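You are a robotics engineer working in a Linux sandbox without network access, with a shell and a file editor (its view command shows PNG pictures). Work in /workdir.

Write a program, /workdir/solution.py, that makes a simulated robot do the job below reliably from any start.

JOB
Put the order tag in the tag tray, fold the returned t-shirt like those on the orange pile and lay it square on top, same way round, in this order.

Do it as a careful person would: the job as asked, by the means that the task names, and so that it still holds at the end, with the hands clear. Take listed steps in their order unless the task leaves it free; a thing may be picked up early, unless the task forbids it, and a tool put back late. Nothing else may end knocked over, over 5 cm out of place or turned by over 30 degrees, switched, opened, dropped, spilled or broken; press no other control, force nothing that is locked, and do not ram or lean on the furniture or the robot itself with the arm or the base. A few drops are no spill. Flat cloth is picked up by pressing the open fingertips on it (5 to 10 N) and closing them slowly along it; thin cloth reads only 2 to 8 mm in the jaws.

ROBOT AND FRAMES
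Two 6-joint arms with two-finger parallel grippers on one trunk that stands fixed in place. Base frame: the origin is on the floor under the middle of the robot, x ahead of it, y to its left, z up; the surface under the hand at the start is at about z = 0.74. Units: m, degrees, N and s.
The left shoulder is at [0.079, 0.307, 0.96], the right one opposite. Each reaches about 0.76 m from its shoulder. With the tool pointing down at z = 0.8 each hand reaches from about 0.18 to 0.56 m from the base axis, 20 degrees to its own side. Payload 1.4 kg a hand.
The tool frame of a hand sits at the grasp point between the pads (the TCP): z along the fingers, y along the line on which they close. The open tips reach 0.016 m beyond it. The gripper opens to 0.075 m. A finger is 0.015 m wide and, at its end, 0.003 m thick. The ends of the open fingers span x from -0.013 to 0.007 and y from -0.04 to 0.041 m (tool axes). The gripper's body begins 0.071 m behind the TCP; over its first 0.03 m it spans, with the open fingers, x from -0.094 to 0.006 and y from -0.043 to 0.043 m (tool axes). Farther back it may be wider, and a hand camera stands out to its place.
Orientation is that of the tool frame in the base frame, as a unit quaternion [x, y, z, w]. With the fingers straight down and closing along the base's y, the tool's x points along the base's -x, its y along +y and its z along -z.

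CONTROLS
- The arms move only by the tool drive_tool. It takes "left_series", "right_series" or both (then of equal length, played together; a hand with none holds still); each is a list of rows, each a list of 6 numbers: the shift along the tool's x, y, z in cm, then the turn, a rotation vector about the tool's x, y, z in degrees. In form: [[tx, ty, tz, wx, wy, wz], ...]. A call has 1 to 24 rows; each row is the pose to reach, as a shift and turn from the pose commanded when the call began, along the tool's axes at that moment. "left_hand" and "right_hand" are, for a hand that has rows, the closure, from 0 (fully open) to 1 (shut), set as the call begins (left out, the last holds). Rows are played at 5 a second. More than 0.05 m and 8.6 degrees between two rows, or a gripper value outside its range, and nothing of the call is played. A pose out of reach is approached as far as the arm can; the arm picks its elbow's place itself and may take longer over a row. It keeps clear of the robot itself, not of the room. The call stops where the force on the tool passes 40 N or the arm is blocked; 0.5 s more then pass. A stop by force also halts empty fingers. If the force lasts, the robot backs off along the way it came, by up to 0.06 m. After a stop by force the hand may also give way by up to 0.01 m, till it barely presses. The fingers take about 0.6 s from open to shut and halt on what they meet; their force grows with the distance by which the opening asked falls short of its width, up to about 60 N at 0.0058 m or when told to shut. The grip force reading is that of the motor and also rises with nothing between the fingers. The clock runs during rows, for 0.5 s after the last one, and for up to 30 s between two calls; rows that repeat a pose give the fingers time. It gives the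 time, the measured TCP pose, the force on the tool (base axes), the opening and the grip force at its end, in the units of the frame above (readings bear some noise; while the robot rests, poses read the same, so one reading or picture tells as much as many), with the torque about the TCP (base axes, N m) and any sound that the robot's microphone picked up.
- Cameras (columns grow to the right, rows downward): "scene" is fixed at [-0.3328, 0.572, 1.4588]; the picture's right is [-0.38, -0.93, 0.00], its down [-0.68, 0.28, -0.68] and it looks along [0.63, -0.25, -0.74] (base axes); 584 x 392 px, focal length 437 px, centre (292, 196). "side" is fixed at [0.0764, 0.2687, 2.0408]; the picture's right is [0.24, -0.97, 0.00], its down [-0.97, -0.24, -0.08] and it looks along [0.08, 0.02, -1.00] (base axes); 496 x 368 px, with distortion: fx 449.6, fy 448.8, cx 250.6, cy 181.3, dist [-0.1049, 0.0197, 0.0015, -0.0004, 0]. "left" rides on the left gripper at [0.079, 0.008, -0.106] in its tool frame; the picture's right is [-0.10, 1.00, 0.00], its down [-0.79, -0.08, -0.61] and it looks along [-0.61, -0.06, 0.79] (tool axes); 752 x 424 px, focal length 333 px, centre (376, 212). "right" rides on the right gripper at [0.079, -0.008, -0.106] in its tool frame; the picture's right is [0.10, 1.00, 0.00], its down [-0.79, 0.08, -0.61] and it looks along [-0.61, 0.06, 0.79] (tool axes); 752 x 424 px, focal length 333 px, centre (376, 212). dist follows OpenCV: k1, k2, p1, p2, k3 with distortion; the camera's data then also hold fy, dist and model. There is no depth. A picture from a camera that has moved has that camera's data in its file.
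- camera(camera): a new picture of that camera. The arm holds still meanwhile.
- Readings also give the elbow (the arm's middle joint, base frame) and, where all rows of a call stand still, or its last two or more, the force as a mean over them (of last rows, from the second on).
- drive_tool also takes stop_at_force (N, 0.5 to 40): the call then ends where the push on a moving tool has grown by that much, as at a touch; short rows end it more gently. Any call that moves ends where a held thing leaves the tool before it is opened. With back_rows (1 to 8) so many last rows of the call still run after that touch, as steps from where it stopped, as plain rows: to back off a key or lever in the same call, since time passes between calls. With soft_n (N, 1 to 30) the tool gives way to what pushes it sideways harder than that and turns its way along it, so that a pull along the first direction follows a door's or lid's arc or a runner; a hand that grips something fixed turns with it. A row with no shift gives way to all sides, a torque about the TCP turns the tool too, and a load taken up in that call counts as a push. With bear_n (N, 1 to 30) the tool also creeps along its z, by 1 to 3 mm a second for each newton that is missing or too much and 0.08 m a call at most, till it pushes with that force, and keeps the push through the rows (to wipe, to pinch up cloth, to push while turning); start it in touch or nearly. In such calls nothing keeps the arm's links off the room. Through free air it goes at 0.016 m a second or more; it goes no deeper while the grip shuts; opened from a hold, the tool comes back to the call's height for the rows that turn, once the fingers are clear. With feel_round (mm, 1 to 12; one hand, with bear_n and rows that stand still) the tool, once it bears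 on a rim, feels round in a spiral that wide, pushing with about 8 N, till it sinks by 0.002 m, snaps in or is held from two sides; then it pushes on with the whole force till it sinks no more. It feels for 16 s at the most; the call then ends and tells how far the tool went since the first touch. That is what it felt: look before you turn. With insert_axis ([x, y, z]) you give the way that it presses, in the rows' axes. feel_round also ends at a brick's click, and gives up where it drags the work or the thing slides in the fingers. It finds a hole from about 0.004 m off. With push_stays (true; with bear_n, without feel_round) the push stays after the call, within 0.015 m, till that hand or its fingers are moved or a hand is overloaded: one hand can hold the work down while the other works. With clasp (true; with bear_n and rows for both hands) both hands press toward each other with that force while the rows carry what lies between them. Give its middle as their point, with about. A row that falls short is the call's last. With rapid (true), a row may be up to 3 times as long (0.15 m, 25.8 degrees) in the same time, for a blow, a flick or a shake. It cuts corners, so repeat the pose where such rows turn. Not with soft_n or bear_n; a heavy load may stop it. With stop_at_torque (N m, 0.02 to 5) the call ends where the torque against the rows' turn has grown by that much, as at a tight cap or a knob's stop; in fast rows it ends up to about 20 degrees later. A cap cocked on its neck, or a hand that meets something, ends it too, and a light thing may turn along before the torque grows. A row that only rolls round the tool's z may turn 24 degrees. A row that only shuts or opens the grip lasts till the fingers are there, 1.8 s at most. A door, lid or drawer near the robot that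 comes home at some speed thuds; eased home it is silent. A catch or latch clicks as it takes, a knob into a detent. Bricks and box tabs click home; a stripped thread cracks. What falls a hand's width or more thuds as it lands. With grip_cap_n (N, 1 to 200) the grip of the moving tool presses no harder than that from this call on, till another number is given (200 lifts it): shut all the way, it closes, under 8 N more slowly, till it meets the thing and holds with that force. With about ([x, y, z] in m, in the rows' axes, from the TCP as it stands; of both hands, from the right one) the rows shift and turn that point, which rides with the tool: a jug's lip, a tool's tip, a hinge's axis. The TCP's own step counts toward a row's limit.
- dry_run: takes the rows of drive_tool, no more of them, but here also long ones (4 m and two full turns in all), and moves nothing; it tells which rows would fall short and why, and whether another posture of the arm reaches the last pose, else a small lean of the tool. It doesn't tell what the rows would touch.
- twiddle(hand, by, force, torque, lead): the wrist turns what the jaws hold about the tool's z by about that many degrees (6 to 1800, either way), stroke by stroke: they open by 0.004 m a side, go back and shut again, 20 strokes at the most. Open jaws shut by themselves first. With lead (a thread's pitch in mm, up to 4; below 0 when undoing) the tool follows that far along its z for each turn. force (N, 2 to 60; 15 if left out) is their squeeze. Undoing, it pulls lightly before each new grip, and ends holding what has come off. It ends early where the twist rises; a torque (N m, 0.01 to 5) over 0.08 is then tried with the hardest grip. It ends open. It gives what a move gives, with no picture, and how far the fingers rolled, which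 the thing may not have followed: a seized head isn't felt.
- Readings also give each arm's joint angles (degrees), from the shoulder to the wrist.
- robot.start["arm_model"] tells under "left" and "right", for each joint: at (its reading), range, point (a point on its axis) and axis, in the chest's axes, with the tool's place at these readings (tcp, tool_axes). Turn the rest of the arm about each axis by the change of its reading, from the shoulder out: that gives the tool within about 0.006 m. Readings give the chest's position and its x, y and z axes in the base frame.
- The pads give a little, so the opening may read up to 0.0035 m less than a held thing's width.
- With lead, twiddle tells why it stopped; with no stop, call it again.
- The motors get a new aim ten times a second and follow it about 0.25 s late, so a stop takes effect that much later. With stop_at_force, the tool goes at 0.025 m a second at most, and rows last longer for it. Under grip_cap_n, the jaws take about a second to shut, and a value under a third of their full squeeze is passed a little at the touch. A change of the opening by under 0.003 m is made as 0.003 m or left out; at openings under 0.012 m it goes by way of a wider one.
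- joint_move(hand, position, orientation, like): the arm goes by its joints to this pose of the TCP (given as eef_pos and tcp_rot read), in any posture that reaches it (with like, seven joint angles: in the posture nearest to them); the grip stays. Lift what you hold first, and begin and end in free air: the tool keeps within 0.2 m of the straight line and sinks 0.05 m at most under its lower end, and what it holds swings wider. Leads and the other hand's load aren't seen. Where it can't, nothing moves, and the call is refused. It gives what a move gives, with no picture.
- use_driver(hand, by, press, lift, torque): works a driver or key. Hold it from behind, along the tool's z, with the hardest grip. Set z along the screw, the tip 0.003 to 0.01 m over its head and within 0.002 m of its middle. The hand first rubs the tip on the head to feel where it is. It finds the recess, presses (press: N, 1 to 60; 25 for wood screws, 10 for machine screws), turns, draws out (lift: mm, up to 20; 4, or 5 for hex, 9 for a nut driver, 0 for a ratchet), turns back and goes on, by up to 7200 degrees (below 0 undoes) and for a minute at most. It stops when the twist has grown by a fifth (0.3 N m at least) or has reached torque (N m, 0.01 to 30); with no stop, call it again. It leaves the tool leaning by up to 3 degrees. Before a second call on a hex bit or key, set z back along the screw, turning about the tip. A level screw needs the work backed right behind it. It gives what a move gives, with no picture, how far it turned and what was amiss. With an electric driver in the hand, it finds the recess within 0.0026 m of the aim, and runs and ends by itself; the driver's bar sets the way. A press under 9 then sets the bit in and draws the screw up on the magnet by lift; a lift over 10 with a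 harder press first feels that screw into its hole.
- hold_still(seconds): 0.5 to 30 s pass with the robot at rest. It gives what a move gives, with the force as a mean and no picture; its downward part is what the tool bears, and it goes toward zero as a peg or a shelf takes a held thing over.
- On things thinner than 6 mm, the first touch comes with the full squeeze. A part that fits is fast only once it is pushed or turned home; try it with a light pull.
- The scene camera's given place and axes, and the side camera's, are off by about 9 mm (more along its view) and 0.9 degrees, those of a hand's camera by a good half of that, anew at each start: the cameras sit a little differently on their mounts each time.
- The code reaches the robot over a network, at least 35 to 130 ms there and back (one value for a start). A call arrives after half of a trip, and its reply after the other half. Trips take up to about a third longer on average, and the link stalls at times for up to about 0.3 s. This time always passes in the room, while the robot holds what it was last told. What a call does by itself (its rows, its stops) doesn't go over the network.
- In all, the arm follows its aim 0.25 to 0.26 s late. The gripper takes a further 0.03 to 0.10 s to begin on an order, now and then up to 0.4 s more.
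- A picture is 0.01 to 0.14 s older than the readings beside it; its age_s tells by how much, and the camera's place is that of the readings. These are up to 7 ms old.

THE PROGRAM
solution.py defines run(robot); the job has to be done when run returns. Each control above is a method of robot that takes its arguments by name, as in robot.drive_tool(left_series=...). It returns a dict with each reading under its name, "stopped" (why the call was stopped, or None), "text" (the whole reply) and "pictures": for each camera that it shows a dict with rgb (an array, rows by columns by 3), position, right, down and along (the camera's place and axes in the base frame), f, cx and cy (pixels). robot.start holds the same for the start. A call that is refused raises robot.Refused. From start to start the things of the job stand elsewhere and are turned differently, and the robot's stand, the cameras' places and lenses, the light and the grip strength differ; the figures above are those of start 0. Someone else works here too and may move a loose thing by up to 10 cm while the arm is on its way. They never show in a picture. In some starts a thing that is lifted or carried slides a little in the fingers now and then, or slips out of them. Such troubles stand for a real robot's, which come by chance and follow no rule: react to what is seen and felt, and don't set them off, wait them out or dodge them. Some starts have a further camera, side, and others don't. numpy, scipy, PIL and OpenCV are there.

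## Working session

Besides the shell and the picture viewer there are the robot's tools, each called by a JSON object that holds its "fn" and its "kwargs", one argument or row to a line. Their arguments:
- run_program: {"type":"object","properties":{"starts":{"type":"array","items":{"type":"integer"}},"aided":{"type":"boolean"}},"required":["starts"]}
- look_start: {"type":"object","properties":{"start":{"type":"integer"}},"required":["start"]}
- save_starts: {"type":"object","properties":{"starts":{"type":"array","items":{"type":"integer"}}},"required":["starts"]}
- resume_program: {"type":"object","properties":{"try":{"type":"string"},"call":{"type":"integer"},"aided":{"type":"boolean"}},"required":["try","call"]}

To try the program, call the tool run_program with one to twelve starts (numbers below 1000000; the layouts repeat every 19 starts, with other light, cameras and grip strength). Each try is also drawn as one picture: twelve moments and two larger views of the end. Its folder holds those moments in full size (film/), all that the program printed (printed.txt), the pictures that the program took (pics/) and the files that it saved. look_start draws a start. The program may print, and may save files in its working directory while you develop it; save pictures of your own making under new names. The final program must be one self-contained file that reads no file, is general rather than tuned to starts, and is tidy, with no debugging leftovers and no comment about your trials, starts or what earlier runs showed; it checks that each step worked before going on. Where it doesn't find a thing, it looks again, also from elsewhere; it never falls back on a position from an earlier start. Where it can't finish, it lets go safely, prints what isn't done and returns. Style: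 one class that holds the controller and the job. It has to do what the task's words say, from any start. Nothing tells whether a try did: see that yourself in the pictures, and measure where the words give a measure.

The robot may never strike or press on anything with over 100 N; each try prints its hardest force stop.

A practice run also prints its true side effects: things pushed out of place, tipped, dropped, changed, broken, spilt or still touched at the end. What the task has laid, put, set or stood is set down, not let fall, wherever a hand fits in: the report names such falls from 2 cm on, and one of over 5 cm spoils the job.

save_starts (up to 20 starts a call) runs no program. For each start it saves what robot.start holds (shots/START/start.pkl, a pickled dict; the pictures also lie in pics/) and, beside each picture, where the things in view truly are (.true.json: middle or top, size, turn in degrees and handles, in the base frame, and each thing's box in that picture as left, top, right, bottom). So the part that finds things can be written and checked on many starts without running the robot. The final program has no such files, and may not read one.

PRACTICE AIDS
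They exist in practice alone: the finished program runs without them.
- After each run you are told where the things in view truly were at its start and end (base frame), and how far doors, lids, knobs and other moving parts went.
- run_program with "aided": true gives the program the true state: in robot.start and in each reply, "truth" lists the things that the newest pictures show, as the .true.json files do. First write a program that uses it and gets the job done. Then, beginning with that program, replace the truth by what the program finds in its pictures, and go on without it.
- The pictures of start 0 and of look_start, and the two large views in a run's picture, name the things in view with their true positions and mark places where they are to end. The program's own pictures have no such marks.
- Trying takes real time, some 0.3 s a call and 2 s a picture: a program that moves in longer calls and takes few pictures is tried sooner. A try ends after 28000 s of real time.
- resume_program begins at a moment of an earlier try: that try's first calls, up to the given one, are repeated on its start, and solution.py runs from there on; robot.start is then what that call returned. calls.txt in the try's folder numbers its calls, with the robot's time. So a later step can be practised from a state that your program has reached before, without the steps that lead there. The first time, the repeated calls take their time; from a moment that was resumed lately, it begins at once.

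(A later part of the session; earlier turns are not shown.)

```bash
cd /workdir && sed -n 1,300p src/d_cloth.py
```

```text
    # -------------------------------------------------------- seeing the t-shirt

    def clearance(self, points, things=('tray', 'pile')):
        """How far points are from things."""
        return np.minimum.reduce([np.ones(np.shape(points)[:-1]), *(self.outside(box, points) for box in self.obstacles(things))])

    def room(self, points, things=('tray', 'pile')):
        """How far points are from the table's edge and from things."""
        return np.minimum(-self.outside(self.table, points), self.clearance(points, things))

    def chart(self, views, height=0.005):
        """The t-shirt from above: cells that some picture shows as cloth and none as table."""
        grid = self.grid((-0.1, -0.9), (1.0, 0.8), CELL)
        seen = []
        for view in views:
            labels = view['labels'].copy()
            for thing in ('tray', 'pile'):
                corners = self.solid(thing, self.places[thing])
                corners[:, :2] += 0.12 * (corners[:, :2] - self.places[thing][:2])
                pixels = self.pixels_of(view, corners)
                if np.abs(pixels).max() < 5000:
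                    hidden = cv2.fillConvexPoly(np.zeros_like(labels), cv2.convexHull(pixels.astype(np.int32)), 1)
                    labels[(hidden > 0) & (labels != TABLE)] = OTHER
            seen.append(self.sample(view, labels, grid, height))
        seen = np.array(seen)
        votes, bare = ((seen == CLOTH) | (seen == PRINT)).sum(axis=0), seen == TABLE
        # A view that alone shows much table where the others show cloth is misplaced.
        strays = (bare & (bare.sum(axis=0) == 1) & (votes >= 3)).sum(axis=(1, 2)) * CELL ** 2
        trusted = (strays < 0.003) | (strays < strays.max())
        cloth = (votes > 0) & ~bare[trusted].any(axis=0)
        cloth = self.morph(cloth & (self.outside(self.table, grid) < 0.002), cv2.MORPH_OPEN, 3)
        outlines = self.outlines(self.morph(cloth, cv2.MORPH_CLOSE, 5))
        if not outlines or max(map(cv2.contourArea, outlines)) * CELL ** 2 < 0.003:
            return None
        outline = max(outlines, key=cv2.contourArea)
        mask = cv2.fillPoly(np.zeros(cloth.shape, np.uint8), [outline], 1) > 0
        printed = self.morph(mask, cv2.MORPH_ERODE, 3) & ((seen == PRINT).sum(axis=0) > 0.5 * (seen == CLOTH).sum(axis=0))
        return {'grid': grid, 'mask': mask, 'points': grid[mask], 'print': grid[printed], 'views': views,
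                'outline': grid[outline[:, 1], outline[:, 0]], 'middle': grid[mask].mean(axis=0),
                'area': mask.sum() * CELL ** 2, 'height': height}

    def watch(self, middle, height=0.005):
        """Look at the t-shirt, thought to lie round a place, from several sides."""
        for attempt in range(3):
            views = []
            for hand in HANDS:
                if self.radius(hand, middle) < 0.75 or attempt:
                    for swing, distance in ((-12, 0.36), (12, 0.2)) if hand == 'left' else ((12, 0.36), (-12, 0.2)):
                        views.append(self.peek(hand, self.lookout(hand, middle, swing * (1 + 2 * attempt), distance)))
                self.rest([hand])
            shirt = self.chart(views + [self.shoot(camera) for camera in self.fixed_cameras], height)
            if shirt and (attempt or np.linalg.norm(shirt['middle'] - middle) < 0.2):
                return shirt
            middle = shirt['middle'] if shirt else middle
        raise RuntimeError('the t-shirt is not to be seen')

    @staticmethod
    def tip(shirt, spot):
        """A point of the outline, with the way into the cloth and the share of cloth round it."""
        near = shirt['points'][np.linalg.norm(shirt['points'] - spot, axis=1) < 0.04]
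        inward = near.mean(axis=0) - spot
        return {'at': spot, 'inward': inward / np.linalg.norm(inward), 'cover': len(near) * CELL ** 2 / (np.pi * 0.04 ** 2)}

    def tips(self, shirt):
        """The corners of the outline, sharpest first."""
        found = []
        for tip in sorted((self.tip(shirt, spot) for spot in shirt['outline'][::2]), key=lambda tip: tip['cover']):
            if tip['cover'] < 0.4 and all(np.linalg.norm(tip['at'] - other['at']) > 0.06 for other in found):
                found.append(tip)
        return found

    def edge_near(self, shirt, spot):
        """The point of the cloth's edge that is nearest to a spot, and the way into the cloth there."""
        outline = shirt['outline']
        index = np.linalg.norm(outline - spot, axis=1).argmin()
        piece = outline[np.arange(index - 6, index + 7) % len(outline)]
        middle = piece.mean(axis=0)
        along, inward = np.linalg.svd(piece - middle)[2]
        near = shirt['points'][np.linalg.norm(shirt['points'] - middle, axis=1) < 0.02]
        return middle + along * (along @ (outline[index] - middle)), inward * np.sign(inward @ (near.mean(axis=0) - middle))

    @staticmethod
    def beyond(polygon, points):
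        """How far points lie outside a polygon; negative within it."""
        edges = np.roll(polygon, -1, axis=0) - polygon
        spans = np.asarray(points)[..., None, :] - polygon
        shares = np.clip((spans * edges).sum(axis=-1) / (edges ** 2).sum(axis=-1), 0, 1)
        distances = np.linalg.norm(spans - shares[..., None] * edges, axis=-1).min(axis=-1)
        angles = np.degrees(np.arctan2(spans[..., 1], spans[..., 0]))
        winding = ShirtFolder.wrap(np.roll(angles, -1, axis=-1) - angles).sum(axis=-1)
        return np.where(np.abs(winding) > 180, -distances, distances)

    def fit(self, shirt, polygon, place):
        """The place (x, y, turn), near a given one, at which a pattern's outline best agrees with the cloth's."""
        outline = self.thinned(shirt['outline'], 250)
        terms = [(np.arange(3), lambda place: 1000 * self.beyond(polygon, self.to_local(place, outline)), 0.05)]
        return self.adjust(place, np.array([0.02, 0.02, 5]), terms, np.geomspace(15, 5, 6))

    @staticmethod
    def sun_on(shirt):
        """Where the print is, if most of it shows; else None."""
        return np.median(shirt['print'], axis=0) if len(shirt['print']) * CELL ** 2 > 0.002 else None

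    def recognise(self, shirt):
        """The place of the hem's middle and the way to the collar, for cloth that lies more or less open."""
        step, centre = 4 * CELL, np.array([0.21, 0.0])
        window = self.grid((-0.4, -0.4), (0.405, 0.405), step) + centre
        body = self.beyond(BODY, window) / step
        whole = np.minimum(self.beyond(SHIRT, window) / step, body)
        # Cloth counts for a place within the pattern and against it outside, most of all near the hem's edges.
        worth = np.select([whole > 0, body > 0, window[..., 0] > 0.25], [np.maximum(0.5 - 0.8 * whole, -2), 0.6, 0.7], 1.0)
        worth = (worth - 2 * body * np.exp(-body ** 2 / 4) * (window[..., 0] < 0.18)).astype(np.float32)
        cloth = cv2.resize(shirt['mask'].astype(np.float32), None, fx=0.25, fy=0.25, interpolation=cv2.INTER_AREA)
        spots, sun = shirt['grid'][0, 0] + step * (self.grid((0, 0), cloth.shape, 1) + 0.375), self.sun_on(shirt)
        best = (-np.inf, None)
        for turn in range(0, 360, 6):
            turned = cv2.warpAffine(worth, cv2.getRotationMatrix2D((40, 40), turn, 1), worth.shape,
                                    borderMode=cv2.BORDER_REPLICATE)
            score = cv2.filter2D(cloth, -1, turned, borderType=cv2.BORDER_CONSTANT)
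            if sun is not None:
                misses = np.linalg.norm(spots + self.to_base((0, 0, turn), SHIRT_SUN - centre) - sun, axis=-1)
                score = score + 150 / (1 + (misses / 0.03) ** 2)
            if score.max() > best[0]:
                best = score.max(), np.r_[self.to_base((*spots.reshape(-1, 2)[score.argmax()], turn), -centre), turn]
        return best[1]

    def corners(self, shirt, place):
        """The tips that stand for the hem's ends and the sleeves, in turn round the cloth, each with a cost for doubt."""
        local, found = self.to_local(place, shirt['outline']), []
        for side, part in ((-1, 'hem'), (-1, 'sleeve'), (1, 'sleeve'), (1, 'hem')):
            corner, outward, slack = ((0.0, 0.155), (-1.0, 1.0), 0.025) if part == 'hem' else ((0.31, 0.21), (0.3, 1.0), 0.045)
            index = (local * [1, side] @ outward).argmax()
            doubt = max(0.0, np.linalg.norm(local[index] * [1, side] - corner) / slack - 1)
            found.append({**self.tip(shirt, shirt['outline'][index]), 'part': part, 'doubt': 0.6 * doubt})
        return found

    def realign(self, hand, shirt, spot):
        """How far from its charted place a hand's camera, close by, sees the cloth's edge round a spot."""
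        view = self.shoot(hand)
        table = self.morph(self.morph(view['labels'] == TABLE, cv2.MORPH_OPEN, 3), cv2.MORPH_DILATE, 11)
        edge = np.vstack(self.outlines(self.morph(view['labels'] == CLOTH, cv2.MORPH_OPEN, 5)) + [np.zeros((0, 2), int)])
        points = self.on_plane(view, self.rays_of(view, edge[table[edge[:, 1], edge[:, 0]]]), shirt['height'])
        points = self.thinned(points[np.linalg.norm(points - spot, axis=1) < 0.1], 80)
        if len(points) < 20:
            return np.zeros(2)
        outline = shirt['outline'][::3]
        terms = [(np.arange(2), lambda shift: 1000 * self.beyond(outline, points - shift), 2 / len(points))]
        return self.adjust(np.zeros(2), np.full(2, 0.004), terms, np.geomspace(25, 5, 6))

    # ------------------------------------------------------------ handling cloth

    def pinch_margin(self, hand, points, things=('tray', 'pile')):
        """Roughly how far within a hand's reach for a pinch the points lie."""
        radius = self.radius(hand, points)
        return np.minimum.reduce([PINCH_REACH - radius, radius - 0.18,
                                  self.outside(MOUNTING_PLATE, points) - 0.075 - 0.35 * np.maximum(radius - 0.45, 0),
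                                  -self.outside(self.table, points) - 0.01, self.clearance(points, things) - 0.045])

    def pinch_choices(self, hand, spot, heading):
        """All poses with level fingertips at a spot, best first, each with a cost for leaning and for its heading."""
        if self.room(spot, ['pile']) < 0.008 or self.clearance(spot, ['tray']) < 0.04:
            return []
        azimuth, choices = self.azimuth(hand, spot), []
        for swing, tilt in itertools.product(range(-105, 106, 15), range(-28, 45, 8)):
            axes = self.attitude(azimuth + swing, tilt)
            pose = self.point(spot, 0) - FINGER_TIP * axes[:, 2], axes
            if all(self.reaches(hand, pose[0] + rise * UP, axes) for rise in (-0.004, 0.04)):
                choices.append((abs(self.wrap(azimuth + swing - heading, 180)) + abs(tilt) + 0.1 * abs(swing), pose))
        return sorted(choices, key=lambda choice: choice[0])

    def best_ways(self, choices):
        """Of each hand's ways, given with their costs, the cheapest that leave the arms room; or None."""
        if not all(choices.values()):
            return None
        if len(choices) == 1:
            return {hand: min(choice, key=lambda option: option[0])[1] for hand, choice in choices.items()}
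        left, right = (np.array([[self.balls(hand, pose) for pose in way] for _, way in choices[hand]]) for hand in HANDS)
        gaps = np.array([(np.linalg.norm(balls[:, :, None, :3] - right[:, :, None, :, :3], axis=-1)
                          - balls[:, :, None, 3] - right[:, :, None, :, 3]).min(axis=(1, 2, 3)) for balls in left])
        costs = np.add.outer(*([cost for cost, _ in choices[hand]] for hand in HANDS))
        best = np.unravel_index((costs - 4000 * np.minimum(gaps, 0.04) + 1e4 * (gaps < ARMS_GAP)).argmin(), gaps.shape)
        return {hand: choices[hand][index][1] for hand, index in zip(HANDS, best)} if gaps[best] >= ARMS_GAP else None

    def holding_at(self, hand, tip, axes):
        """The pose with the fingertips at a point that differs least from these axes, or None."""
        for twist in (0, -12, 12, -24, 24, -36, 36, -50, 50):
            pose = tip - FINGER_TIP * axes[:, 2], self.turn(2, twist) @ axes
            for _ in range(2):
                pose = pose and self.lean(hand, tip - FINGER_TIP * pose[1][:, 2], pose[1])
            if pose:
                return pose
        return None

    def plan_hold(self, tips, turns, heading):
        """Ways that pinch at each hand's first point and lead the tips through the others, turned as asked; or None."""
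        choices = {}
        for hand, points in tips.items():
            choices[hand] = []
            for cost, first in self.pinch_choices(hand, points[0][:2], heading)[:40]:
                way, strain = [first], []
                for tip, turn in zip(points[1:], turns[1:]):
                    way.append(self.holding_at(hand, tip, turn @ first[1]))
                    if way[-1] is None or self.angle_between(way[-1][1], way[-2][1]) > 75:
                        break
                    strain.append(self.angle_between(way[-1][1], turn @ first[1]))
                else:
                    choices[hand].append((cost + np.mean(strain) + strain[-1], way))
        return self.best_ways(choices)

    def shifted(self, hand, pose, shift):
        """A pose moved by a level shift, and leaned if it then has to."""
        return self.lean(hand, pose[0] + np.r_[shift, 0], pose[1]) or pose

    def hover(self, poses, opening):
        """Take empty hands to poses near each other, one after the other; whether they got there."""
        if len(poses) == 1:
            self.travel(*next(iter(poses.items())), 0.1, opening)
            return True
        second, height = max(itertools.product(HANDS, (0.06, 0.1, 0.16)), key=lambda option: self.gap_on_way(
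            option[0], self.way_over(option[0], poses[option[0]], option[1]), poses[self.other(option[0])]))
        self.travel(self.other(second), poses[self.other(second)], 0.1, opening)
        return self.move({second: self.way_over(second, poses[second], height)}, 0.4, opening)

    def close_on_cloth(self, aims, force):
        """Come down on the cloth, bear on it and shut the fingers."""
        self.move({hand: [(position + 0.014 * UP, axes)] for hand, (position, axes) in aims.items()}, 0.12)
        self.move({hand: [self.correct(hand, (position + 0.005 * UP, axes))] for hand, (position, axes) in aims.items()}, 0.1)
        self.holding.update(dict.fromkeys(aims, True))
        light = list(aims)
        for _ in range(4):
            self.move({hand: [self.aimed(hand)] * 3 for hand in light}, bear_n=force)
            light = [hand for hand in light if self.reading[hand + '_wrist_force'][2] < 4]
            if not light:
                break
        self.set_jaws(aims, 0.0, bear_n=force, grip_cap_n=60)

    def pinch(self, poses, shirt, opening=0.04):
        """Pinch the cloth at a pose for each hand; the corrections of the aims, or None if one got none."""
        if not self.hover({hand: self.lean(hand, position + 0.05 * UP, axes) for hand, (position, axes) in poses.items()}, opening):
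            return None
        shifts = {hand: self.realign(hand, shirt, position[:2]) for hand, (position, _) in poses.items()}
        if max(map(np.linalg.norm, shifts.values())) > 0.035:
            return None
        for attempt in range(3):
            aims = {}
            for hand, (position, axes) in poses.items():
                inward = shirt['middle'] - position[:2]
                # Leaning fingers slide forward as they bear down, so they start a little short.
                aims[hand] = self.shifted(hand, (position, axes), shifts[hand] - 0.018 * axes[:2, 2]
                                          + 0.005 * attempt * inward / np.linalg.norm(inward))
            self.close_on_cloth(aims, 6 + attempt)
            poses = {hand: pose for hand, pose in poses.items() if not self.has_cloth(hand)}
            if not poses:
                return shifts
            self.move({hand: [(aims[hand][0] + 0.025 * UP, aims[hand][1])] for hand in poses}, 0.12)
            self.set_jaws(poses, opening + 0.008 * (attempt + 1))
        return None

    def has_cloth(self, hand):
        return self.grip_width(hand) > 0.0008

    def let_go(self, hands, stroke=None, opening=0.025):
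        """Open the fingers, stroke the pinched end flat if asked to, and draw them up till they shut on nothing."""
        self.set_jaws(hands, opening)
        if stroke:
            self.move(stroke, 0.1)
        self.holding.update(dict.fromkeys(hands, False))
        low = {hand: self.aimed(hand) for hand in hands}
        for attempt in range(1, 4):
            self.raise_hands(low, 0.07)
            self.set_jaws(low, 0.0)
            low = {hand: pose for hand, pose in low.items() if self.has_cloth(hand)}
            if not low:
                return
            self.move({hand: [pose] for hand, pose in low.items()}, 0.1)
            self.set_jaws(low, 0.05)
            self.move({hand: [self.lean(hand, position - 0.03 * attempt * axes[:, 2], axes) or (position, axes)]
                       for hand, (position, axes) in low.items()}, 0.1)
        self.raise_hands(low, 0.07)

    def set_down(self):
        """Lower whatever the hands hold, hanging cloth on a free part of the table, and let go."""
        full = [hand for hand in HANDS if self.holding[hand] and self.has_cloth(hand)]
        hands = [hand for hand in full if self.aimed(hand)[0][2] > TABLE_Z + 0.16]
        for _ in range(3):
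            if hands and self.arms_gap({hand: self.aimed(hand) for hand in HANDS}) < 0.04:
                self.step_apart()
        if len(hands) == 2:
            end = self.plan_lay(0.3, 0.2, 0.15)
            self.lay_out(min(self.hands_apart(), 0.45), end, 0.2)
        elif hands:
            hand = hands[0]
            self.let_go([self.other(hand)])
            self.rest([self.other(hand)])
            self.trail(hand, [])
        else:
            for hand in full:
                position, axes = self.aimed(hand)
                self.move({hand: [(self.point(position, min(position[2] - TABLE_Z, 0.025)), axes)]}, 0.1, stop_at_force=10)
```

```bash
cd /workdir && sed -n 300,540p src/d_cloth.py; cat src/e_fold.py
```

```text
                self.move({hand: [(self.point(position, min(position[2] - TABLE_Z, 0.025)), axes)]}, 0.1, stop_at_force=10)
        if any(self.holding.values()):
            self.let_go([hand for hand in HANDS if self.holding[hand]], opening=0.06)

    def pair(self, middle, facing, width, height):
        """Poses of both hands side by side, on a line across the direction that they face."""
        poses = {}
        for hand, side in zip(HANDS, (0.5, -0.5)):
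            spot = np.asarray(middle) + side * width * self.direction(facing + 90)
            roll = np.clip(0.7 * self.wrap(facing - self.azimuth(hand, spot)), -50, 50)
            poses[hand] = self.stance(hand, self.point(spot, height), roll)
        return poses

    def move_pair(self, steps, **options):
        poses = [pose for pose in (self.pair(*step) for step in steps) if all(pose.values())]
        return bool(poses) and self.move({hand: [pose[hand] for pose in poses] for hand in HANDS}, **options)

    # ----------------------------------------------------------------- spreading

    def hands_apart(self):
        return np.linalg.norm(self.actual('left')[0] - self.actual('right')[0])

    def hanging_place(self):
        """Where the hands hold the cloth up: ahead of the robot, well over the table."""
        spots = np.c_[np.full(41, 0.44), np.linspace(-0.2, 0.2, 41)]
        return spots[(np.minimum(self.room(spots), 0.16) - 0.1 * np.abs(spots[:, 1])).argmax()]

    def plan_lift(self, poses, centre):
        """Waypoints that raise two pinches and turn them square to the robot without the arms' meeting; or None."""
        left, right = (poses[hand][0][:2] for hand in HANDS)
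        middle, facing = (left + right) / 2, self.wrap(self.bearing(left - right) - 90)
        width, high, best = max(0.22, np.linalg.norm(left - right) - 0.02), self.hanging_place(), (ARMS_GAP, None)
        for turns, heights in (((0.8, 0.45), (0.22, 0.38)), ((0.6, 0.25), (0.14, 0.3)), ((0.55, 0.1), (0.07, 0.15))):
            steps = [self.pair((middle + centre) / 2, turns[0] * facing, width, heights[0]),
                     self.pair((centre + high) / 2, turns[1] * facing, width, heights[1]),
                     self.pair(high, 0.0, width, HANG_HEIGHT)]
            ways = {hand: [(position, axes), self.lean(hand, position + 0.04 * UP, axes),
                           *(step[hand] for step in steps if all(step.values()))] for hand, (position, axes) in poses.items()}
            gap = all(steps[-1].values()) and min(self.least_gap(ways), 0.04)
            if gap > best[0]:
                best = gap, {hand: way[1:] for hand, way in ways.items()}
        return best[1]

    def lift_and_stretch(self, ways):
        """Raise both pinches, part them till the cloth is taut and shake it; the taut width, or None if it slipped."""
        high, width = self.hanging_place(), np.linalg.norm(ways['left'][-1][0] - ways['right'][-1][0])
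        if not self.move(ways):
            return None
        while width - self.hands_apart() < 0.015:
            width += 0.035
            if width > 0.6 or not self.move_pair([(high, 0.0, width, HANG_HEIGHT)]):
                return None
        width = self.hands_apart() - 0.012
        shaken = self.move_pair([(high, 0.0, width, HANG_HEIGHT - dip) for dip in (0, 0.09, 0, 0.09, 0, 0)], speed=0.6)
        return width if shaken and all(map(self.has_cloth, HANDS)) else None

    def best_lay(self, facings, rate):
        """The best rating of a lay and its end (x, y, facing); rate gets a function from the lay's frame to the base's."""
        ends = self.grid((0.1, -0.5), (0.72, 0.5), 0.01).reshape(-1, 2)
        scores = np.array([rate(lambda ahead, across: ends + self.to_base((0, 0, facing), (ahead, across)), facing)
                           - 1e-4 * abs(facing) for facing in facings])
        facing, end = np.unravel_index(scores.argmax(), scores.shape)
        return scores.max(), np.array([*ends[end], facings[facing]])

    def plan_lay(self, width, depth, margin=0.03, hem=None):
        """Where the hands end that lay cloth ahead of them, or behind them, so that its far tips can be pinched next;
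        or the hem's ends, if the hem hangs from a hand."""
        def rate(at, facing):
            room = np.minimum.reduce([self.room(at(ahead, across)) for ahead in np.linspace(0, depth, 5)
                                      for across in np.linspace(-1, 1, 7) * (0.02 + (width + ahead / depth * (0.33 - width)) / 2)])
            reach = np.minimum.reduce([part for hand, side in SIDES.items() for part in (
                self.pinch_margin(hand, at(0, side * width / 2), ()) + 0.02,
                -self.outside(self.table, at(0, side * width / 2)) - margin,
                HIGH_REACH - self.radius(hand, at(depth, side * width / 2)))])
            if hem is None:
                wanted = [(hand, depth - 0.02, side * 0.135) for hand, side in SIDES.items()]
            else:
                across = SIDES[hem] * (width / 2 - 0.01)
                wanted = [(hem, max(depth - 0.04, 0), across), (self.other(hem), min(depth + 0.04, 0), across)]
            onward = np.minimum(*(self.pinch_margin(hand, at(ahead, across)) for hand, ahead, across in wanted))
            return (np.minimum(room, 0.03) + 3 * np.minimum(reach, 0.0) + 0.5 * np.minimum(onward, 0.04)
                    + 1.5 * np.minimum(onward, 0.01) + 5e-4 * min(SIDES.get(hem, 0) * facing, 30))
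        return self.best_lay(np.arange(-60.0, 61.0, 7.5), rate)[1]

    def plan_final_lay(self, things=('tray', 'pile')):
        """A rating of the best lay for folding, by the hem and with the collar towards the robot, and its end."""
        def rate(at, _):
            def least(measure, alongs, acrosses):
                return np.minimum.reduce([measure(at(-along, across)) for along in alongs for across in acrosses])

            def inside(points):
                return -self.outside(self.table, points)

            def within(reach, along, across):
                return np.minimum(*(reach - self.radius(hand, at(-along, side * across)) for hand, side in SIDES.items()))

            def clear(points):
                return self.clearance(points, things)
            body = least(clear, np.linspace(-0.02, 0.38, 6), np.linspace(-0.157, 0.157, 5)) - 0.045
            sleeves = (0.23, 0.31), (-0.22, 0.22)
            lying = np.minimum(least(inside, (0, 0.38), (-0.09, 0.09)) - 0.015, least(inside, (0.32,), (0,)) - 0.07)
            near = least(lambda points: self.outside(MOUNTING_PLATE, points) - 0.05, (0.41,), (-0.075, 0.075))
            # The hands have to reach the hem's ends, the end of the half fold, and the pile before the fold.
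            far = np.minimum(within(PINCH_REACH, 0.005, 0.146), within(0.68, -0.015, 0.06))
            needs = np.minimum(far + 0.025, 0) + np.minimum(within(0.545, 0.445, 0.08), 0) + np.minimum(near, 0)
            return (2 * needs + np.minimum(body, 0) + np.minimum(lying, 0) + 0.15 * np.minimum(far, 0.03)
                    + 0.3 * np.minimum(least(clear, *sleeves) - 0.02, 0) + 0.15 * np.minimum(least(inside, *sleeves) - 0.02, 0)
                    + 0.1 * np.minimum(np.minimum(near, lying), 0.04))
        return self.best_lay(np.arange(-45.0, 46.0, 5.0), rate)

    @staticmethod
    def descent(run, length):
        """Distances from the end and heights by which a hand lays down cloth that hangs from it."""
        return [(run, length + 0.02), *np.linspace((run - 0.012, min(run, length) - 0.01), (0.025, 0.028), 6), (0.0, 0.02)]

    def lay_out(self, width, end, depth):
        """Lay the hanging cloth so that it ends ahead of the hands by a depth, or behind them if that is negative."""
        way, length = np.sign(depth) * self.direction(end[2]), abs(depth)
        run = max([run for run in np.arange(0.1, length + 0.02, 0.01)
                   if all(self.pair(end[:2] + (run + 0.01) * way, end[2], width, length + 0.02).values())], default=0.1)
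        if not self.move_pair([(end[:2] + run * way, end[2], width, HANG_HEIGHT - 0.04)], speed=0.15):
            return False
        self.call('hold_still', seconds=1.0)
        if not self.move_pair([(end[:2] + along * way, end[2], width, height) for along, height in self.descent(run, length)],
                              speed=0.18):
            return False
        self.let_go(HANDS, {hand: [self.shifted(hand, self.aimed(hand), -0.025 * way)] for hand in HANDS})
        return True

    def holds(self, shirt, place, tried):
        """Ways to hold the t-shirt by two tips, most promising first: the tips, the kind of hold and how to lay it."""
        options = [(5 - 3 * min(np.linalg.norm(left['at'] - right['at']), 0.3) + left['cover'] + right['cover'],
                    (left, right), 'any') for left, right in itertools.permutations(self.tips(shirt), 2)]
        corners = self.corners(shirt, place) if shirt['area'] > HEAP_AREA else []
        face_up = self.sun_on(shirt) is not None
        for index, step in itertools.product(range(len(corners)), (1, -1)):
            left, right = corners[index], corners[(index + step) % 4]
            # Taken clockwise, the side that lies on top hangs towards the robot.
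            kind = left['part'], right['part'], (step == -1) != face_up
            lays = max(LAYS_LEFT.get(kind, 2.6), 1.6 * face_up)
            again = 2 * (tried[-1:] == [(kind, face_up)]) + 0.15 * tried.count((kind, face_up))
            options.append((lays + again + left['doubt'] + right['doubt'], (left, right), kind))
        ranked = []
        for cost, (left, right), kind in options:
            across = self.wrap(self.bearing(left['at'] - right['at']) - 90)
            if abs(across) < 115 and np.linalg.norm(left['at'] - right['at']) > 0.16:
                ranked.append((cost + 0.3 * (across / 90) ** 2 + 0.15 * self.chance.random(), (left, right), across, kind))
        return [option[1:] for option in sorted(ranked, key=lambda option: option[0])]

    def plan_grasp(self, shirt, place, tried):
        """The best hold that the hands can take: its kind, the poses for pinching and the way up; or None."""
        insets = (0.022, 0.034, 0.046) if self.sun_on(shirt) is None else (0.022, 0.034, 0.046, 0.06, 0.075)
        for tips, across, kind in self.holds(shirt, place, tried):
            choices = {}
            for hand, tip in zip(HANDS, tips):
                spots = (tip['at'] + inset * tip['inward'] for inset in insets)
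                choices[hand] = next(filter(None, (self.pinch_choices(hand, spot, 0.5 * across) for spot in spots)), [])
            ways = self.best_ways({hand: [(cost, [pose]) for cost, pose in choice] for hand, choice in choices.items()})
            poses = ways and {hand: way[0] for hand, way in ways.items()}
            lift = poses and self.plan_lift(poses, shirt['middle'])
            if lift:
                return kind, poses, lift
        return None

    def trail(self, hand, way):
        """Lead the hand that holds the cloth along a way, then lay the cloth in a line where both can take its ends."""
        middles = self.grid((0.15, -0.5), (0.65, 0.5), 0.02).reshape(-1, 2)
        best = (-np.inf, None)
        for angle in np.arange(20.0, 161.0, 10.0):
            half = 0.2 * self.direction(angle)
            room = np.minimum.reduce([self.room(middles + share * half) for share in np.linspace(-1, 1, 9)]) - 0.08
            reach = np.minimum(self.pinch_margin('left', middles + half), self.pinch_margin('right', middles - half))
            score = np.minimum(room, 0.05) + 2 * np.minimum(reach, 0.08) - 1e-4 * abs(angle - 90) - 0.05 * np.abs(middles[:, 1])
            if score.max() > best[0]:
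                best = score.max(), (middles[score.argmax()] - half, middles[score.argmax()] + half)
        start, end = best[1] if hand == 'left' else best[1][::-1]
        way = [*way, (start, 0.52), *((end + share * (start - end), 0.025 + 0.45 * share ** 0.9) for share in np.linspace(1, 0, 7))]
        self.move({hand: [pose for pose in (self.stance(hand, self.point(*step)) for step in way) if pose]})
        self.let_go([hand])

    def fetch(self, shirt):
        """Lift the t-shirt with one hand, by a tip if one can be had, and lay it before both."""
        tips = [tip['at'] + 0.022 * tip['inward'] for tip in self.tips(shirt)]
        for spot in [*self.chance.permutation(tips), *self.chance.permutation(shirt['points'])[:100]]:
            hand = self.nearer_hand(spot)
            choices = self.pinch_margin(hand, spot) > 0 and self.pinch_choices(hand, spot, self.azimuth(hand, spot))
            if choices:
                if self.pinch({hand: choices[0][1]}, shirt):
                    self.trail(hand, [(spot, 0.07), ((spot + shirt['middle']) / 2, 0.25), (shirt['middle'], 0.45)])
                return
        raise RuntimeError('the t-shirt is out of reach')

    def lies_flat(self, shirt, place, least_area):
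        """Whether the t-shirt lies face down with its collar towards the robot and its body spread out."""
        local = self.to_local(place, shirt['outline'])
        body = (local[:, 0] < 0.2) | (np.abs(local[:, 1]) < 0.1)
        pattern = self.grid((0, -0.24), (0.44, 0.24), 0.01)
        on_table = np.mean(self.outside(self.table, self.to_base(place, pattern[self.beyond(SHIRT, pattern) < 0])) < 0)
        return (np.percentile(np.abs(self.beyond(SHIRT, local[body])), 90) < 0.02 and shirt['area'] > least_area * on_table
                and abs(self.wrap(place[2])) > 120 and len(shirt['print']) * CELL ** 2 < 0.0008)

    def shake_out(self, shirt, place, tried):
        """Lift the t-shirt and lay it again, more open than it was; whether that was the lay for folding."""
        grasp = self.plan_grasp(shirt, place, tried)
        if grasp is None:
            self.fetch(shirt)
            return False
        kind, poses, lift = grasp
        tried.append((kind, self.sun_on(shirt) is not None))
        width = self.pinch(poses, shirt) and self.lift_and_stretch(lift)
        if not width:
            return False
        if kind == ('hem', 'hem', True) and width < 0.335:
            return self.lay_out(width, self.plan_final_lay()[1], -0.42)
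        if kind != 'any' and kind[0] != kind[1] and 0.3 < width < 0.42:
            # Held by a side, it is laid face up, so that the hem's ends then come into the proper hands.
            depth = 0.34 if kind[2] else -0.34
            self.lay_out(width, self.plan_lay(width, depth, hem=HANDS[kind.index('hem')]), depth)
        else:
            depth, margin = (0.33, 0.03) if shirt['area'] > HEAP_AREA else (0.25, 0.12)
            self.lay_out(width, self.plan_lay(width, depth, margin), depth)
        return False

    def spread(self, shirt):
        """Lay the t-shirt flat, face down, with its collar towards the robot; its chart and its place."""
        tried, place = [], self.recognise(shirt)
        for least_area in np.linspace(0.138, 0.118, MOST_LAYS):
            final = self.shake_out(shirt, place, tried)
            if any(self.holding.values()):
                self.set_down()
            shirt = self.watch(self.hanging_place())
            place = self.recognise(shirt)
            if final and self.lies_flat(shirt, self.fit(shirt, SHIRT, place), least_area):
                return shirt, self.fit(shirt, SHIRT, place)
        raise RuntimeError('the t-shirt is not spread out')

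    # ------------------------------------------------------------------- folding

    def plan_fold(self, spots, goals, onward, rest, arch):
        """Waypoints that turn the cloth over, in an arch from spots to goals, and end with a stroke onward; or None."""
        shares, lifts = np.array([0, 0.04, 0.2, 0.4, 0.6, 0.8, 1]), arch * np.array([0, 0.22, 0.66, 1, 1, 0.6, 0])
        for angle in (45, 20, 0):
            tips = {}
            for hand, spot in spots.items():
                run, low = goals[hand] - spot, rest + angle / 6000
                tips[hand] = [self.point(spot + share * run, lift * np.linalg.norm(run) + share * low)
                              for share, lift in zip(shares, lifts)]
                tips[hand].append(self.point(goals[hand] + 0.03 * self.direction(onward), low))
            turns = [self.turn(2, onward) @ self.turn(1, share * angle) @ self.turn(2, -onward) for share in (*shares, 1)]
            ways = self.plan_hold(tips, turns, onward + 90)
            if ways:
                return ways
        return None

    def fold_over(self, ways, shirt, opening):
        """Pinch the cloth, turn it over, and stroke its end flat on letting go; whether it stayed in the fingers."""
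        shifts = self.pinch({hand: way[0] for hand, way in ways.items()}, shirt, opening)
        if shifts:
            ways = {hand: [(position + np.r_[shifts[hand], 0], axes) for position, axes in way]
                    for hand, way in ways.items()}
        held = shifts and self.move({hand: way[1:-1] for hand, way in ways.items()}, 0.15)
        self.let_go(ways, held and {hand: way[-1:] for hand, way in ways.items()}, 0.02)
        return bool(held)

    def mirrored(self, shirt, place, side, along, crease):
        """The spot to pinch on a side's edge, at a distance from the hem, and where it goes to fold on a crease."""
        local = self.to_local(place, shirt['outline'])
        near = local[np.abs(local[:, 0] - along) < 0.006]
        edge, inward = self.edge_near(shirt, self.to_base(place, near[(side * near[:, 1]).argmax()]))
        along, across = self.to_local(place, edge) * [1, side]
        inset = 0.011 + np.clip(0.012 - self.room(edge, ()), 0, 0.014)
        return edge + inset * inward, self.to_base(place, (along, side * (2 * crease - across + inset + 0.003)))

    def flaps(self, shirt, place, side, crease):
        """The hem's end and the sleeve, as far as they stick out on a side: for each, the moves that would fold it in."""
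        along, across = (self.to_local(place, shirt['points']) * [1, side]).T
        hem, found = np.percentile(along, 0.5), []
        if across[along < hem + 0.06].max() > crease + 0.022:
            found.append([self.mirrored(shirt, place, side, hem + inset, crease - 0.004) for inset in (0.025, 0.045, 0.07)])
        along, across = along[along > hem + 0.06], across[along > hem + 0.06]
        if across.max() > crease + 0.022:
            widest = along[across > across.max() - 0.03].mean()
            found.append([self.mirrored(shirt, place, side, max(widest - inset, hem + 0.03), crease) for inset in (0, 0.02, 0.04)])
        return found

    def fold_flaps(self, shirt, flaps, onward, together):
        """Fold in a side's flaps, both at once if that is asked for and the hands reach them; False if they reach none."""
        choices = [dict(zip(hands, (flaps[0][hem], flaps[1][sleeve])))
                   for hem, sleeve in ((0, 0), (1, 0), (0, 1), (1, 1), (2, 0), (1, 2)) for hands in (HANDS, HANDS[::-1])
                   if together and len(flaps) == 2]
        choices = [choice for choice in choices if all(self.radius(hand, move[0]) < 0.66 for hand, move in choice.items())]
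        choices += [{hand: move} for flap in flaps for move in flap
                    for hand in sorted(HANDS, key=lambda hand: self.radius(hand, move[0]))]
        for choice in choices:
            ways = self.plan_fold(*({hand: move[part] for hand, move in choice.items()} for part in (0, 1)),
                                  onward, 0.014, 0.42)
            if ways:
                self.fold_over(ways, shirt, 0.028)
                return True
        return False

    def fold_sides(self, shirt, place):
        """Fold in both sides till only a strip is left; its chart."""
        crease = FOLD_AT
        for side in (1, -1):
            for attempt in itertools.count():
                flaps = self.flaps(shirt, place, side, crease)
                if not flaps:
                    break
                if attempt == 5 or not self.fold_flaps(shirt, flaps, place[2] - 90 * side, attempt < 2):
                    raise RuntimeError('a side of the t-shirt is not folded in')
                shirt = self.watch(shirt['middle'])
            folded = np.percentile(side * self.to_local(place, shirt['points'])[:, 1], 98)
            crease = FOLD_AT + np.clip(FOLD_AT - folded, -0.012, 0.012)
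        return shirt

    def corner_spots(self, shirt, place, inset, margin):
        """For each hand, a spot near its corner at the folded t-shirt's near end, to which a place's x axis points."""
        local, spots = self.to_local(place, shirt['points']), {}
        for hand, side in zip(HANDS, (-1, 1)):
            tail = local[local[:, 0] > np.percentile(local[:, 0], 99) - 0.06]
            across = side * (np.percentile(side * tail[:, 1], 97) - margin)
            along = local[np.abs(local[:, 1] - across) < 0.005, 0].max() - inset
            spots[hand] = self.to_base(place, (along, across))
        return spots

    def fold_half(self, shirt, place):
        """Bring the shoulders over to the hem with both hands; whether that was done."""
        for inset in (0.012, 0.025, 0.038):
            spots = self.corner_spots(shirt, place, inset, 0.016)
            goals = {hand: self.to_base(place, self.to_local(place, spot) * [1, 1.03] - [HALF_FOLD_RUN, 0])
                     for hand, spot in spots.items()}
            ways = self.plan_fold(spots, goals, place[2] + 180, 0.025, 0.3)
            if ways:
                return self.fold_over(ways, shirt, 0.035)
        return False

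    def fit_box(self, shirt, place, size):
        """The rectangle (x, y, turn, length, width) that agrees best with the folded t-shirt's outline."""
        outline = self.thinned(shirt['outline'], 250)
        terms = [(np.arange(5), lambda box: 1000 * self.outside(box, outline), 0.05)]
        return self.adjust([*shirt['middle'], place[2], *size[:2]], np.array([0.02, 0.02, 8, 0.03, 0.03]), terms,
                           np.geomspace(40, 6, 10))

    def is_neat(self, shirt, packet):
        """Whether the folded t-shirt is a rectangle of the pile's size."""
        return (np.abs(packet[3:5] - PACKET[:2]).max() < 0.035
                and np.percentile(self.outside(packet, shirt['outline']), 98) < 0.02)

    def fold(self, shirt, place):
        """Fold the spread t-shirt; its chart, and its rectangle with the collar towards x."""
        shirt = self.fold_sides(shirt, place)
        for _ in range(3):
            place = self.fit(shirt, STRIP, place)
            if np.percentile(np.abs(self.beyond(STRIP, self.to_local(place, shirt['outline']))), 80) > 0.025:
                break
            self.fold_half(shirt, place)
            shirt = self.watch(self.to_base(place, (0.08, 0)), 0.012)
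            packet = self.fit_box(shirt, (0, 0, self.wrap(place[2] + 180)), PACKET)
            if self.is_neat(shirt, packet):
                return shirt, packet
        raise RuntimeError('the t-shirt is not folded neatly')
```

```bash
cd /workdir && cat src/z_dev.py; cat dev/tr.sh; ls; ls dev; ls -d */ | head -50; ls tries 2>/dev/null | tail -15
```

```text
import pickle, time, traceback
class Budget(Exception): pass
BUDGET=10; CALLS=950
class Dev(ShirtFolder):
    def __init__(s, robot):
        super().__init__(robot); s.n=0; s.f=open('trace.txt','w'); s.lf=open('log.pkl','wb'); s.truth={}; s.keep(robot.start); s.t0=time.time()
        s.dump('start',None,{k:v for k,v in robot.start.items() if k!='pictures'},list(robot.start['pictures']))
    def keep(s,r):
        for t in r.get('truth') or []:
            if t['name'].startswith('folded') and t['centre'][2]<0.785: continue
            s.truth[t['name']]=t
    def dump(s,*a): pickle.dump((s.n,)+a,s.lf); s.lf.flush()
    def say(s,*a): print(f"[{s.n}] t={s.reading['time_s']:.0f}/{time.time()-s.t0:.0f}",*[np.round(x,3) if isinstance(x,(np.ndarray,float)) else x for x in a],file=s.f,flush=True)
    def call(s,control,**k):
        if s.n>CALLS: raise Budget()
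        r=super().call(control,**k); s.n+=1; s.keep(r); s.lastreply=r
        d={a:b for a,b in r.items() if a not in('pictures','text')}
        if control=='camera':
            p=dict(r['pictures'][k['camera']]); p['rgb']=cv2.imencode('.jpg',p['rgb'][:,:,::-1],[1,96,cv2.IMWRITE_JPEG_SAMPLING_FACTOR,cv2.IMWRITE_JPEG_SAMPLING_FACTOR_444])[1]; d['pictures']={k['camera']:p}
        s.dump(control,k,d,dict(s.command))
        if r.get('stopped'): s.say('STOP',r['stopped'])
        return r
    def keep_track(s,hand,*a):
        c=s.command[hand]; ok=super().keep_track(hand,*a)
        if not ok: s.say('SHORT',hand,'cmd',c[0],'read',s.read_pose(hand)[0],s.angle_between(c[1],s.read_pose(hand)[1]),s.reading[hand+'_wrist_force'])
        return ok
    def data(s,tag,d): s.dump('data',tag,d,None)
    def watch(s,*a,**k):
        sh=super().watch(*a,**k); s.record(sh); return sh
    def record(s,sh,**k):
        t=s.truth.get('returned t-shirt',{}); s.data('shirt',dict(outline=sh['outline'],print=sh['print'],truth=t,views=[v['n'] for v in sh['views']],**k)); s.say('shirt area',sh['area'],'open',t.get('lies_open'))
    def shoot(s,c):
        v=super().shoot(c); v['n']=s.n; return v
    def realign(s,h,*a):
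        r=super().realign(h,*a); s.ra[h]=r; return r
    ra={}
    def pinch(s,poses,*a,**k):
        ok=super().pinch(poses,*a,**k); s.data('pinch',{h:p[0]+0.015*p[1][:,2] for h,p in poses.items()})
        for h,p in poses.items(): s.say('pinch',h,p[0][:2],'shift',np.round(s.ra[h]*1000),'miss',np.round((s.actual(h)[0]-p[0]-np.r_[s.ra[h],0])*1000),'tilt',round(np.degrees(np.arccos(-p[1][2,2]))),'w',s.grip_width(h))
        return ok
    def set_jaws(s,hands,opening,**k):
        r=super().set_jaws(hands,opening,**k)
        if 'bear_n' in k and not all(map(s.has_cloth,hands)): s.say('EMPTY',[h for h in hands if not s.has_cloth(h)])
        return r
    def judge(s):
        if 'returned t-shirt' not in s.truth: return
        t=s.truth['returned t-shirt']; p=s.truth['folded orange t-shirt']; p=(*p['centre'][:2],p['yaw']+90); L=lambda x:np.round(1000*s.to_local(p,x)).astype(int).tolist()
        s.say('JUDGE corners',L(t['corners']),'neck',L(t['neck']),'own',L(t['own_corners']),'z',[round(1000*(c[2]-.802)) for c in t['own_corners']+[t['neck']]],'top',round(t['top_z']-.802,3))
    def piles(s):
        T=sorted([t for t in s.lastreply.get('truth') or [] if t['name'].startswith('folded')],key=lambda t:-t['centre'][2]); T=[(*t['centre'][:2],t['yaw']+90) for t in T]
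        return T and (np.round(T[0],3), [np.round(np.r_[1000*s.to_local(T[0],t[:2]),t[2]-T[0][2]]).tolist() for t in T[1:]])
    def track_pile(s,*a,**k):
        g=s.places['pile']; V=super().track_pile(*a,**k); s.say('pile guess',g,'seen',s.places['pile'],*s.piles()); return V
    def bear_down(s,h,*a):
        r=super().bear_down(h,*a); s.fs.append(round(s.reading[h+'_wrist_force'][2])); return r
    def drag_pile(s,h,way,*a):
        s.fs=[]; super().drag_pile(h,way,*a); s.say('drag',h,way[0][0],way[-1][0],'tilt',[round(np.degrees(np.arccos(-p[1][2,2]))) for p in way],s.fs)
    def lay_out(s,*a):
        s.say('lay',*a); s.lays+=1; return super().lay_out(*a)
    lays=0
    def plan_grasp(s,*a):
        if s.lays>=BUDGET: raise Budget()
        g=super().plan_grasp(*a); s.say('grasp',g and g[0]); return g
    def lift_and_stretch(s,*a):
        w=super().lift_and_stretch(*a); s.say('width',w); return w
    def fetch(s,*a): s.say('fetch'); s.lays+=1; return super().fetch(*a)
    def set_down(s): s.say('SETDOWN',s.holding); return super().set_down()
    def spread(s,*a):
        r=super().spread(*a); s.state('flat'); s.say('FLAT',r[1]); return r
    def fold_sides(s,*a):
        r=super().fold_sides(*a); s.state('strip'); s.say('STRIP'); return r
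    def is_neat(s,sh,pk):
        r=super().is_neat(sh,pk); sun=s.read_print(sh['views'],s.place_in(pk,PILE_SUN),0.02); s.state('packet')
        s.say('PACKET',r,pk,'out',np.percentile(s.outside(pk,sh['outline']),98),'sun',None if sun is None else np.r_[s.to_local(pk,sun),sun[2]-pk[2]]); return r
    def slide_tray(s,g):
        s.say('tray from',s.places['tray'],'to',g); r=super().slide_tray(g); t=s.truth.get('tag tray',{}); s.say('TRAY',r,s.places['tray'],t.get('centre'),t.get('yaw')); s.state('tray'); return r
    def slide_pile(s,g,*a):
        s.say('pile to',g); r=super().slide_pile(g,*a); s.say('SLID',r,s.places['pile']-g); s.state('slid')
        if not a: s.data('snap',[v['n'] for v in s.view_pile(None)]); s.judge()
        return r
    def inspect_pile(s):
        r=super().inspect_pile(); s.say('INSPECT',r,s.sun); s.state('laid'); s.judge(); s.say(*s.piles()); return r
    def persist(s,step,tries):
        def logged():
            s.say('STEP',step.__name__)
            try: step()
            except Exception as e: s.say('FAILED',traceback.format_exc()[-700:] if not isinstance(e,RuntimeError) else repr(e)); raise
            s.state(step.__name__)
        logged.__name__=step.__name__
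        return super().persist(logged,tries)
    def state(s,tag): s.dump('state',tag,{k:v for k,v in s.__dict__.items() if k in('errors','places','table','truth','holding','homes','sun','sizes','fixtures')},None)
def run(robot):
    s=Dev(robot)
    try: main(s)
    except Exception: s.say(traceback.format_exc())
    s.state('end'); s.say('end')
def restore(s,errors,places,table):
    s.errors={k:np.array(v) for k,v in errors.items()}; s.places={k:np.array(v) for k,v in places.items()}; s.table=np.array(table)
    s.fixed_cameras=[k for k in errors if k not in HANDS]; s.fixtures=[*ROBOT_PARTS,s.wall()]; s.state('restored')
#!/bin/bash
grep "^\[" /workdir/runs/$1/trace.txt | grep -v "pinch \|shirt area\|Traceback\|FAILED line" | sed 's/t=[0-9]*\/[0-9]* //; s/array//g; s/; the commanded pose.*//; s/  */ /g; s/0\././g; s/(the readings are from after the stop)//' | cut -c1-${2:-230}
__pycache__
dev
mk.sh
pics
runs
shots
solution.py
src
src_v1
src_v2
src_v3
src_v4
src_v5
src_v6
src_v7
start0
tmp
base.py
cal0.py
cal1.py
calls.py
creases.py
e1.py
e2.py
e3.py
e4.py
ends.py
fake.py
kin.py
last.sh
lay.py
mont.py
pics.py
rep.py
seq.py
snap.py
st.py
sub.py
tools.py
top.py
tr.sh
__pycache__/
dev/
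pics/
runs/
shots/
src/
src_v1/
src_v2/
src_v3/
src_v4/
src_v5/
src_v6/
src_v7/
start0/
tmp/
```

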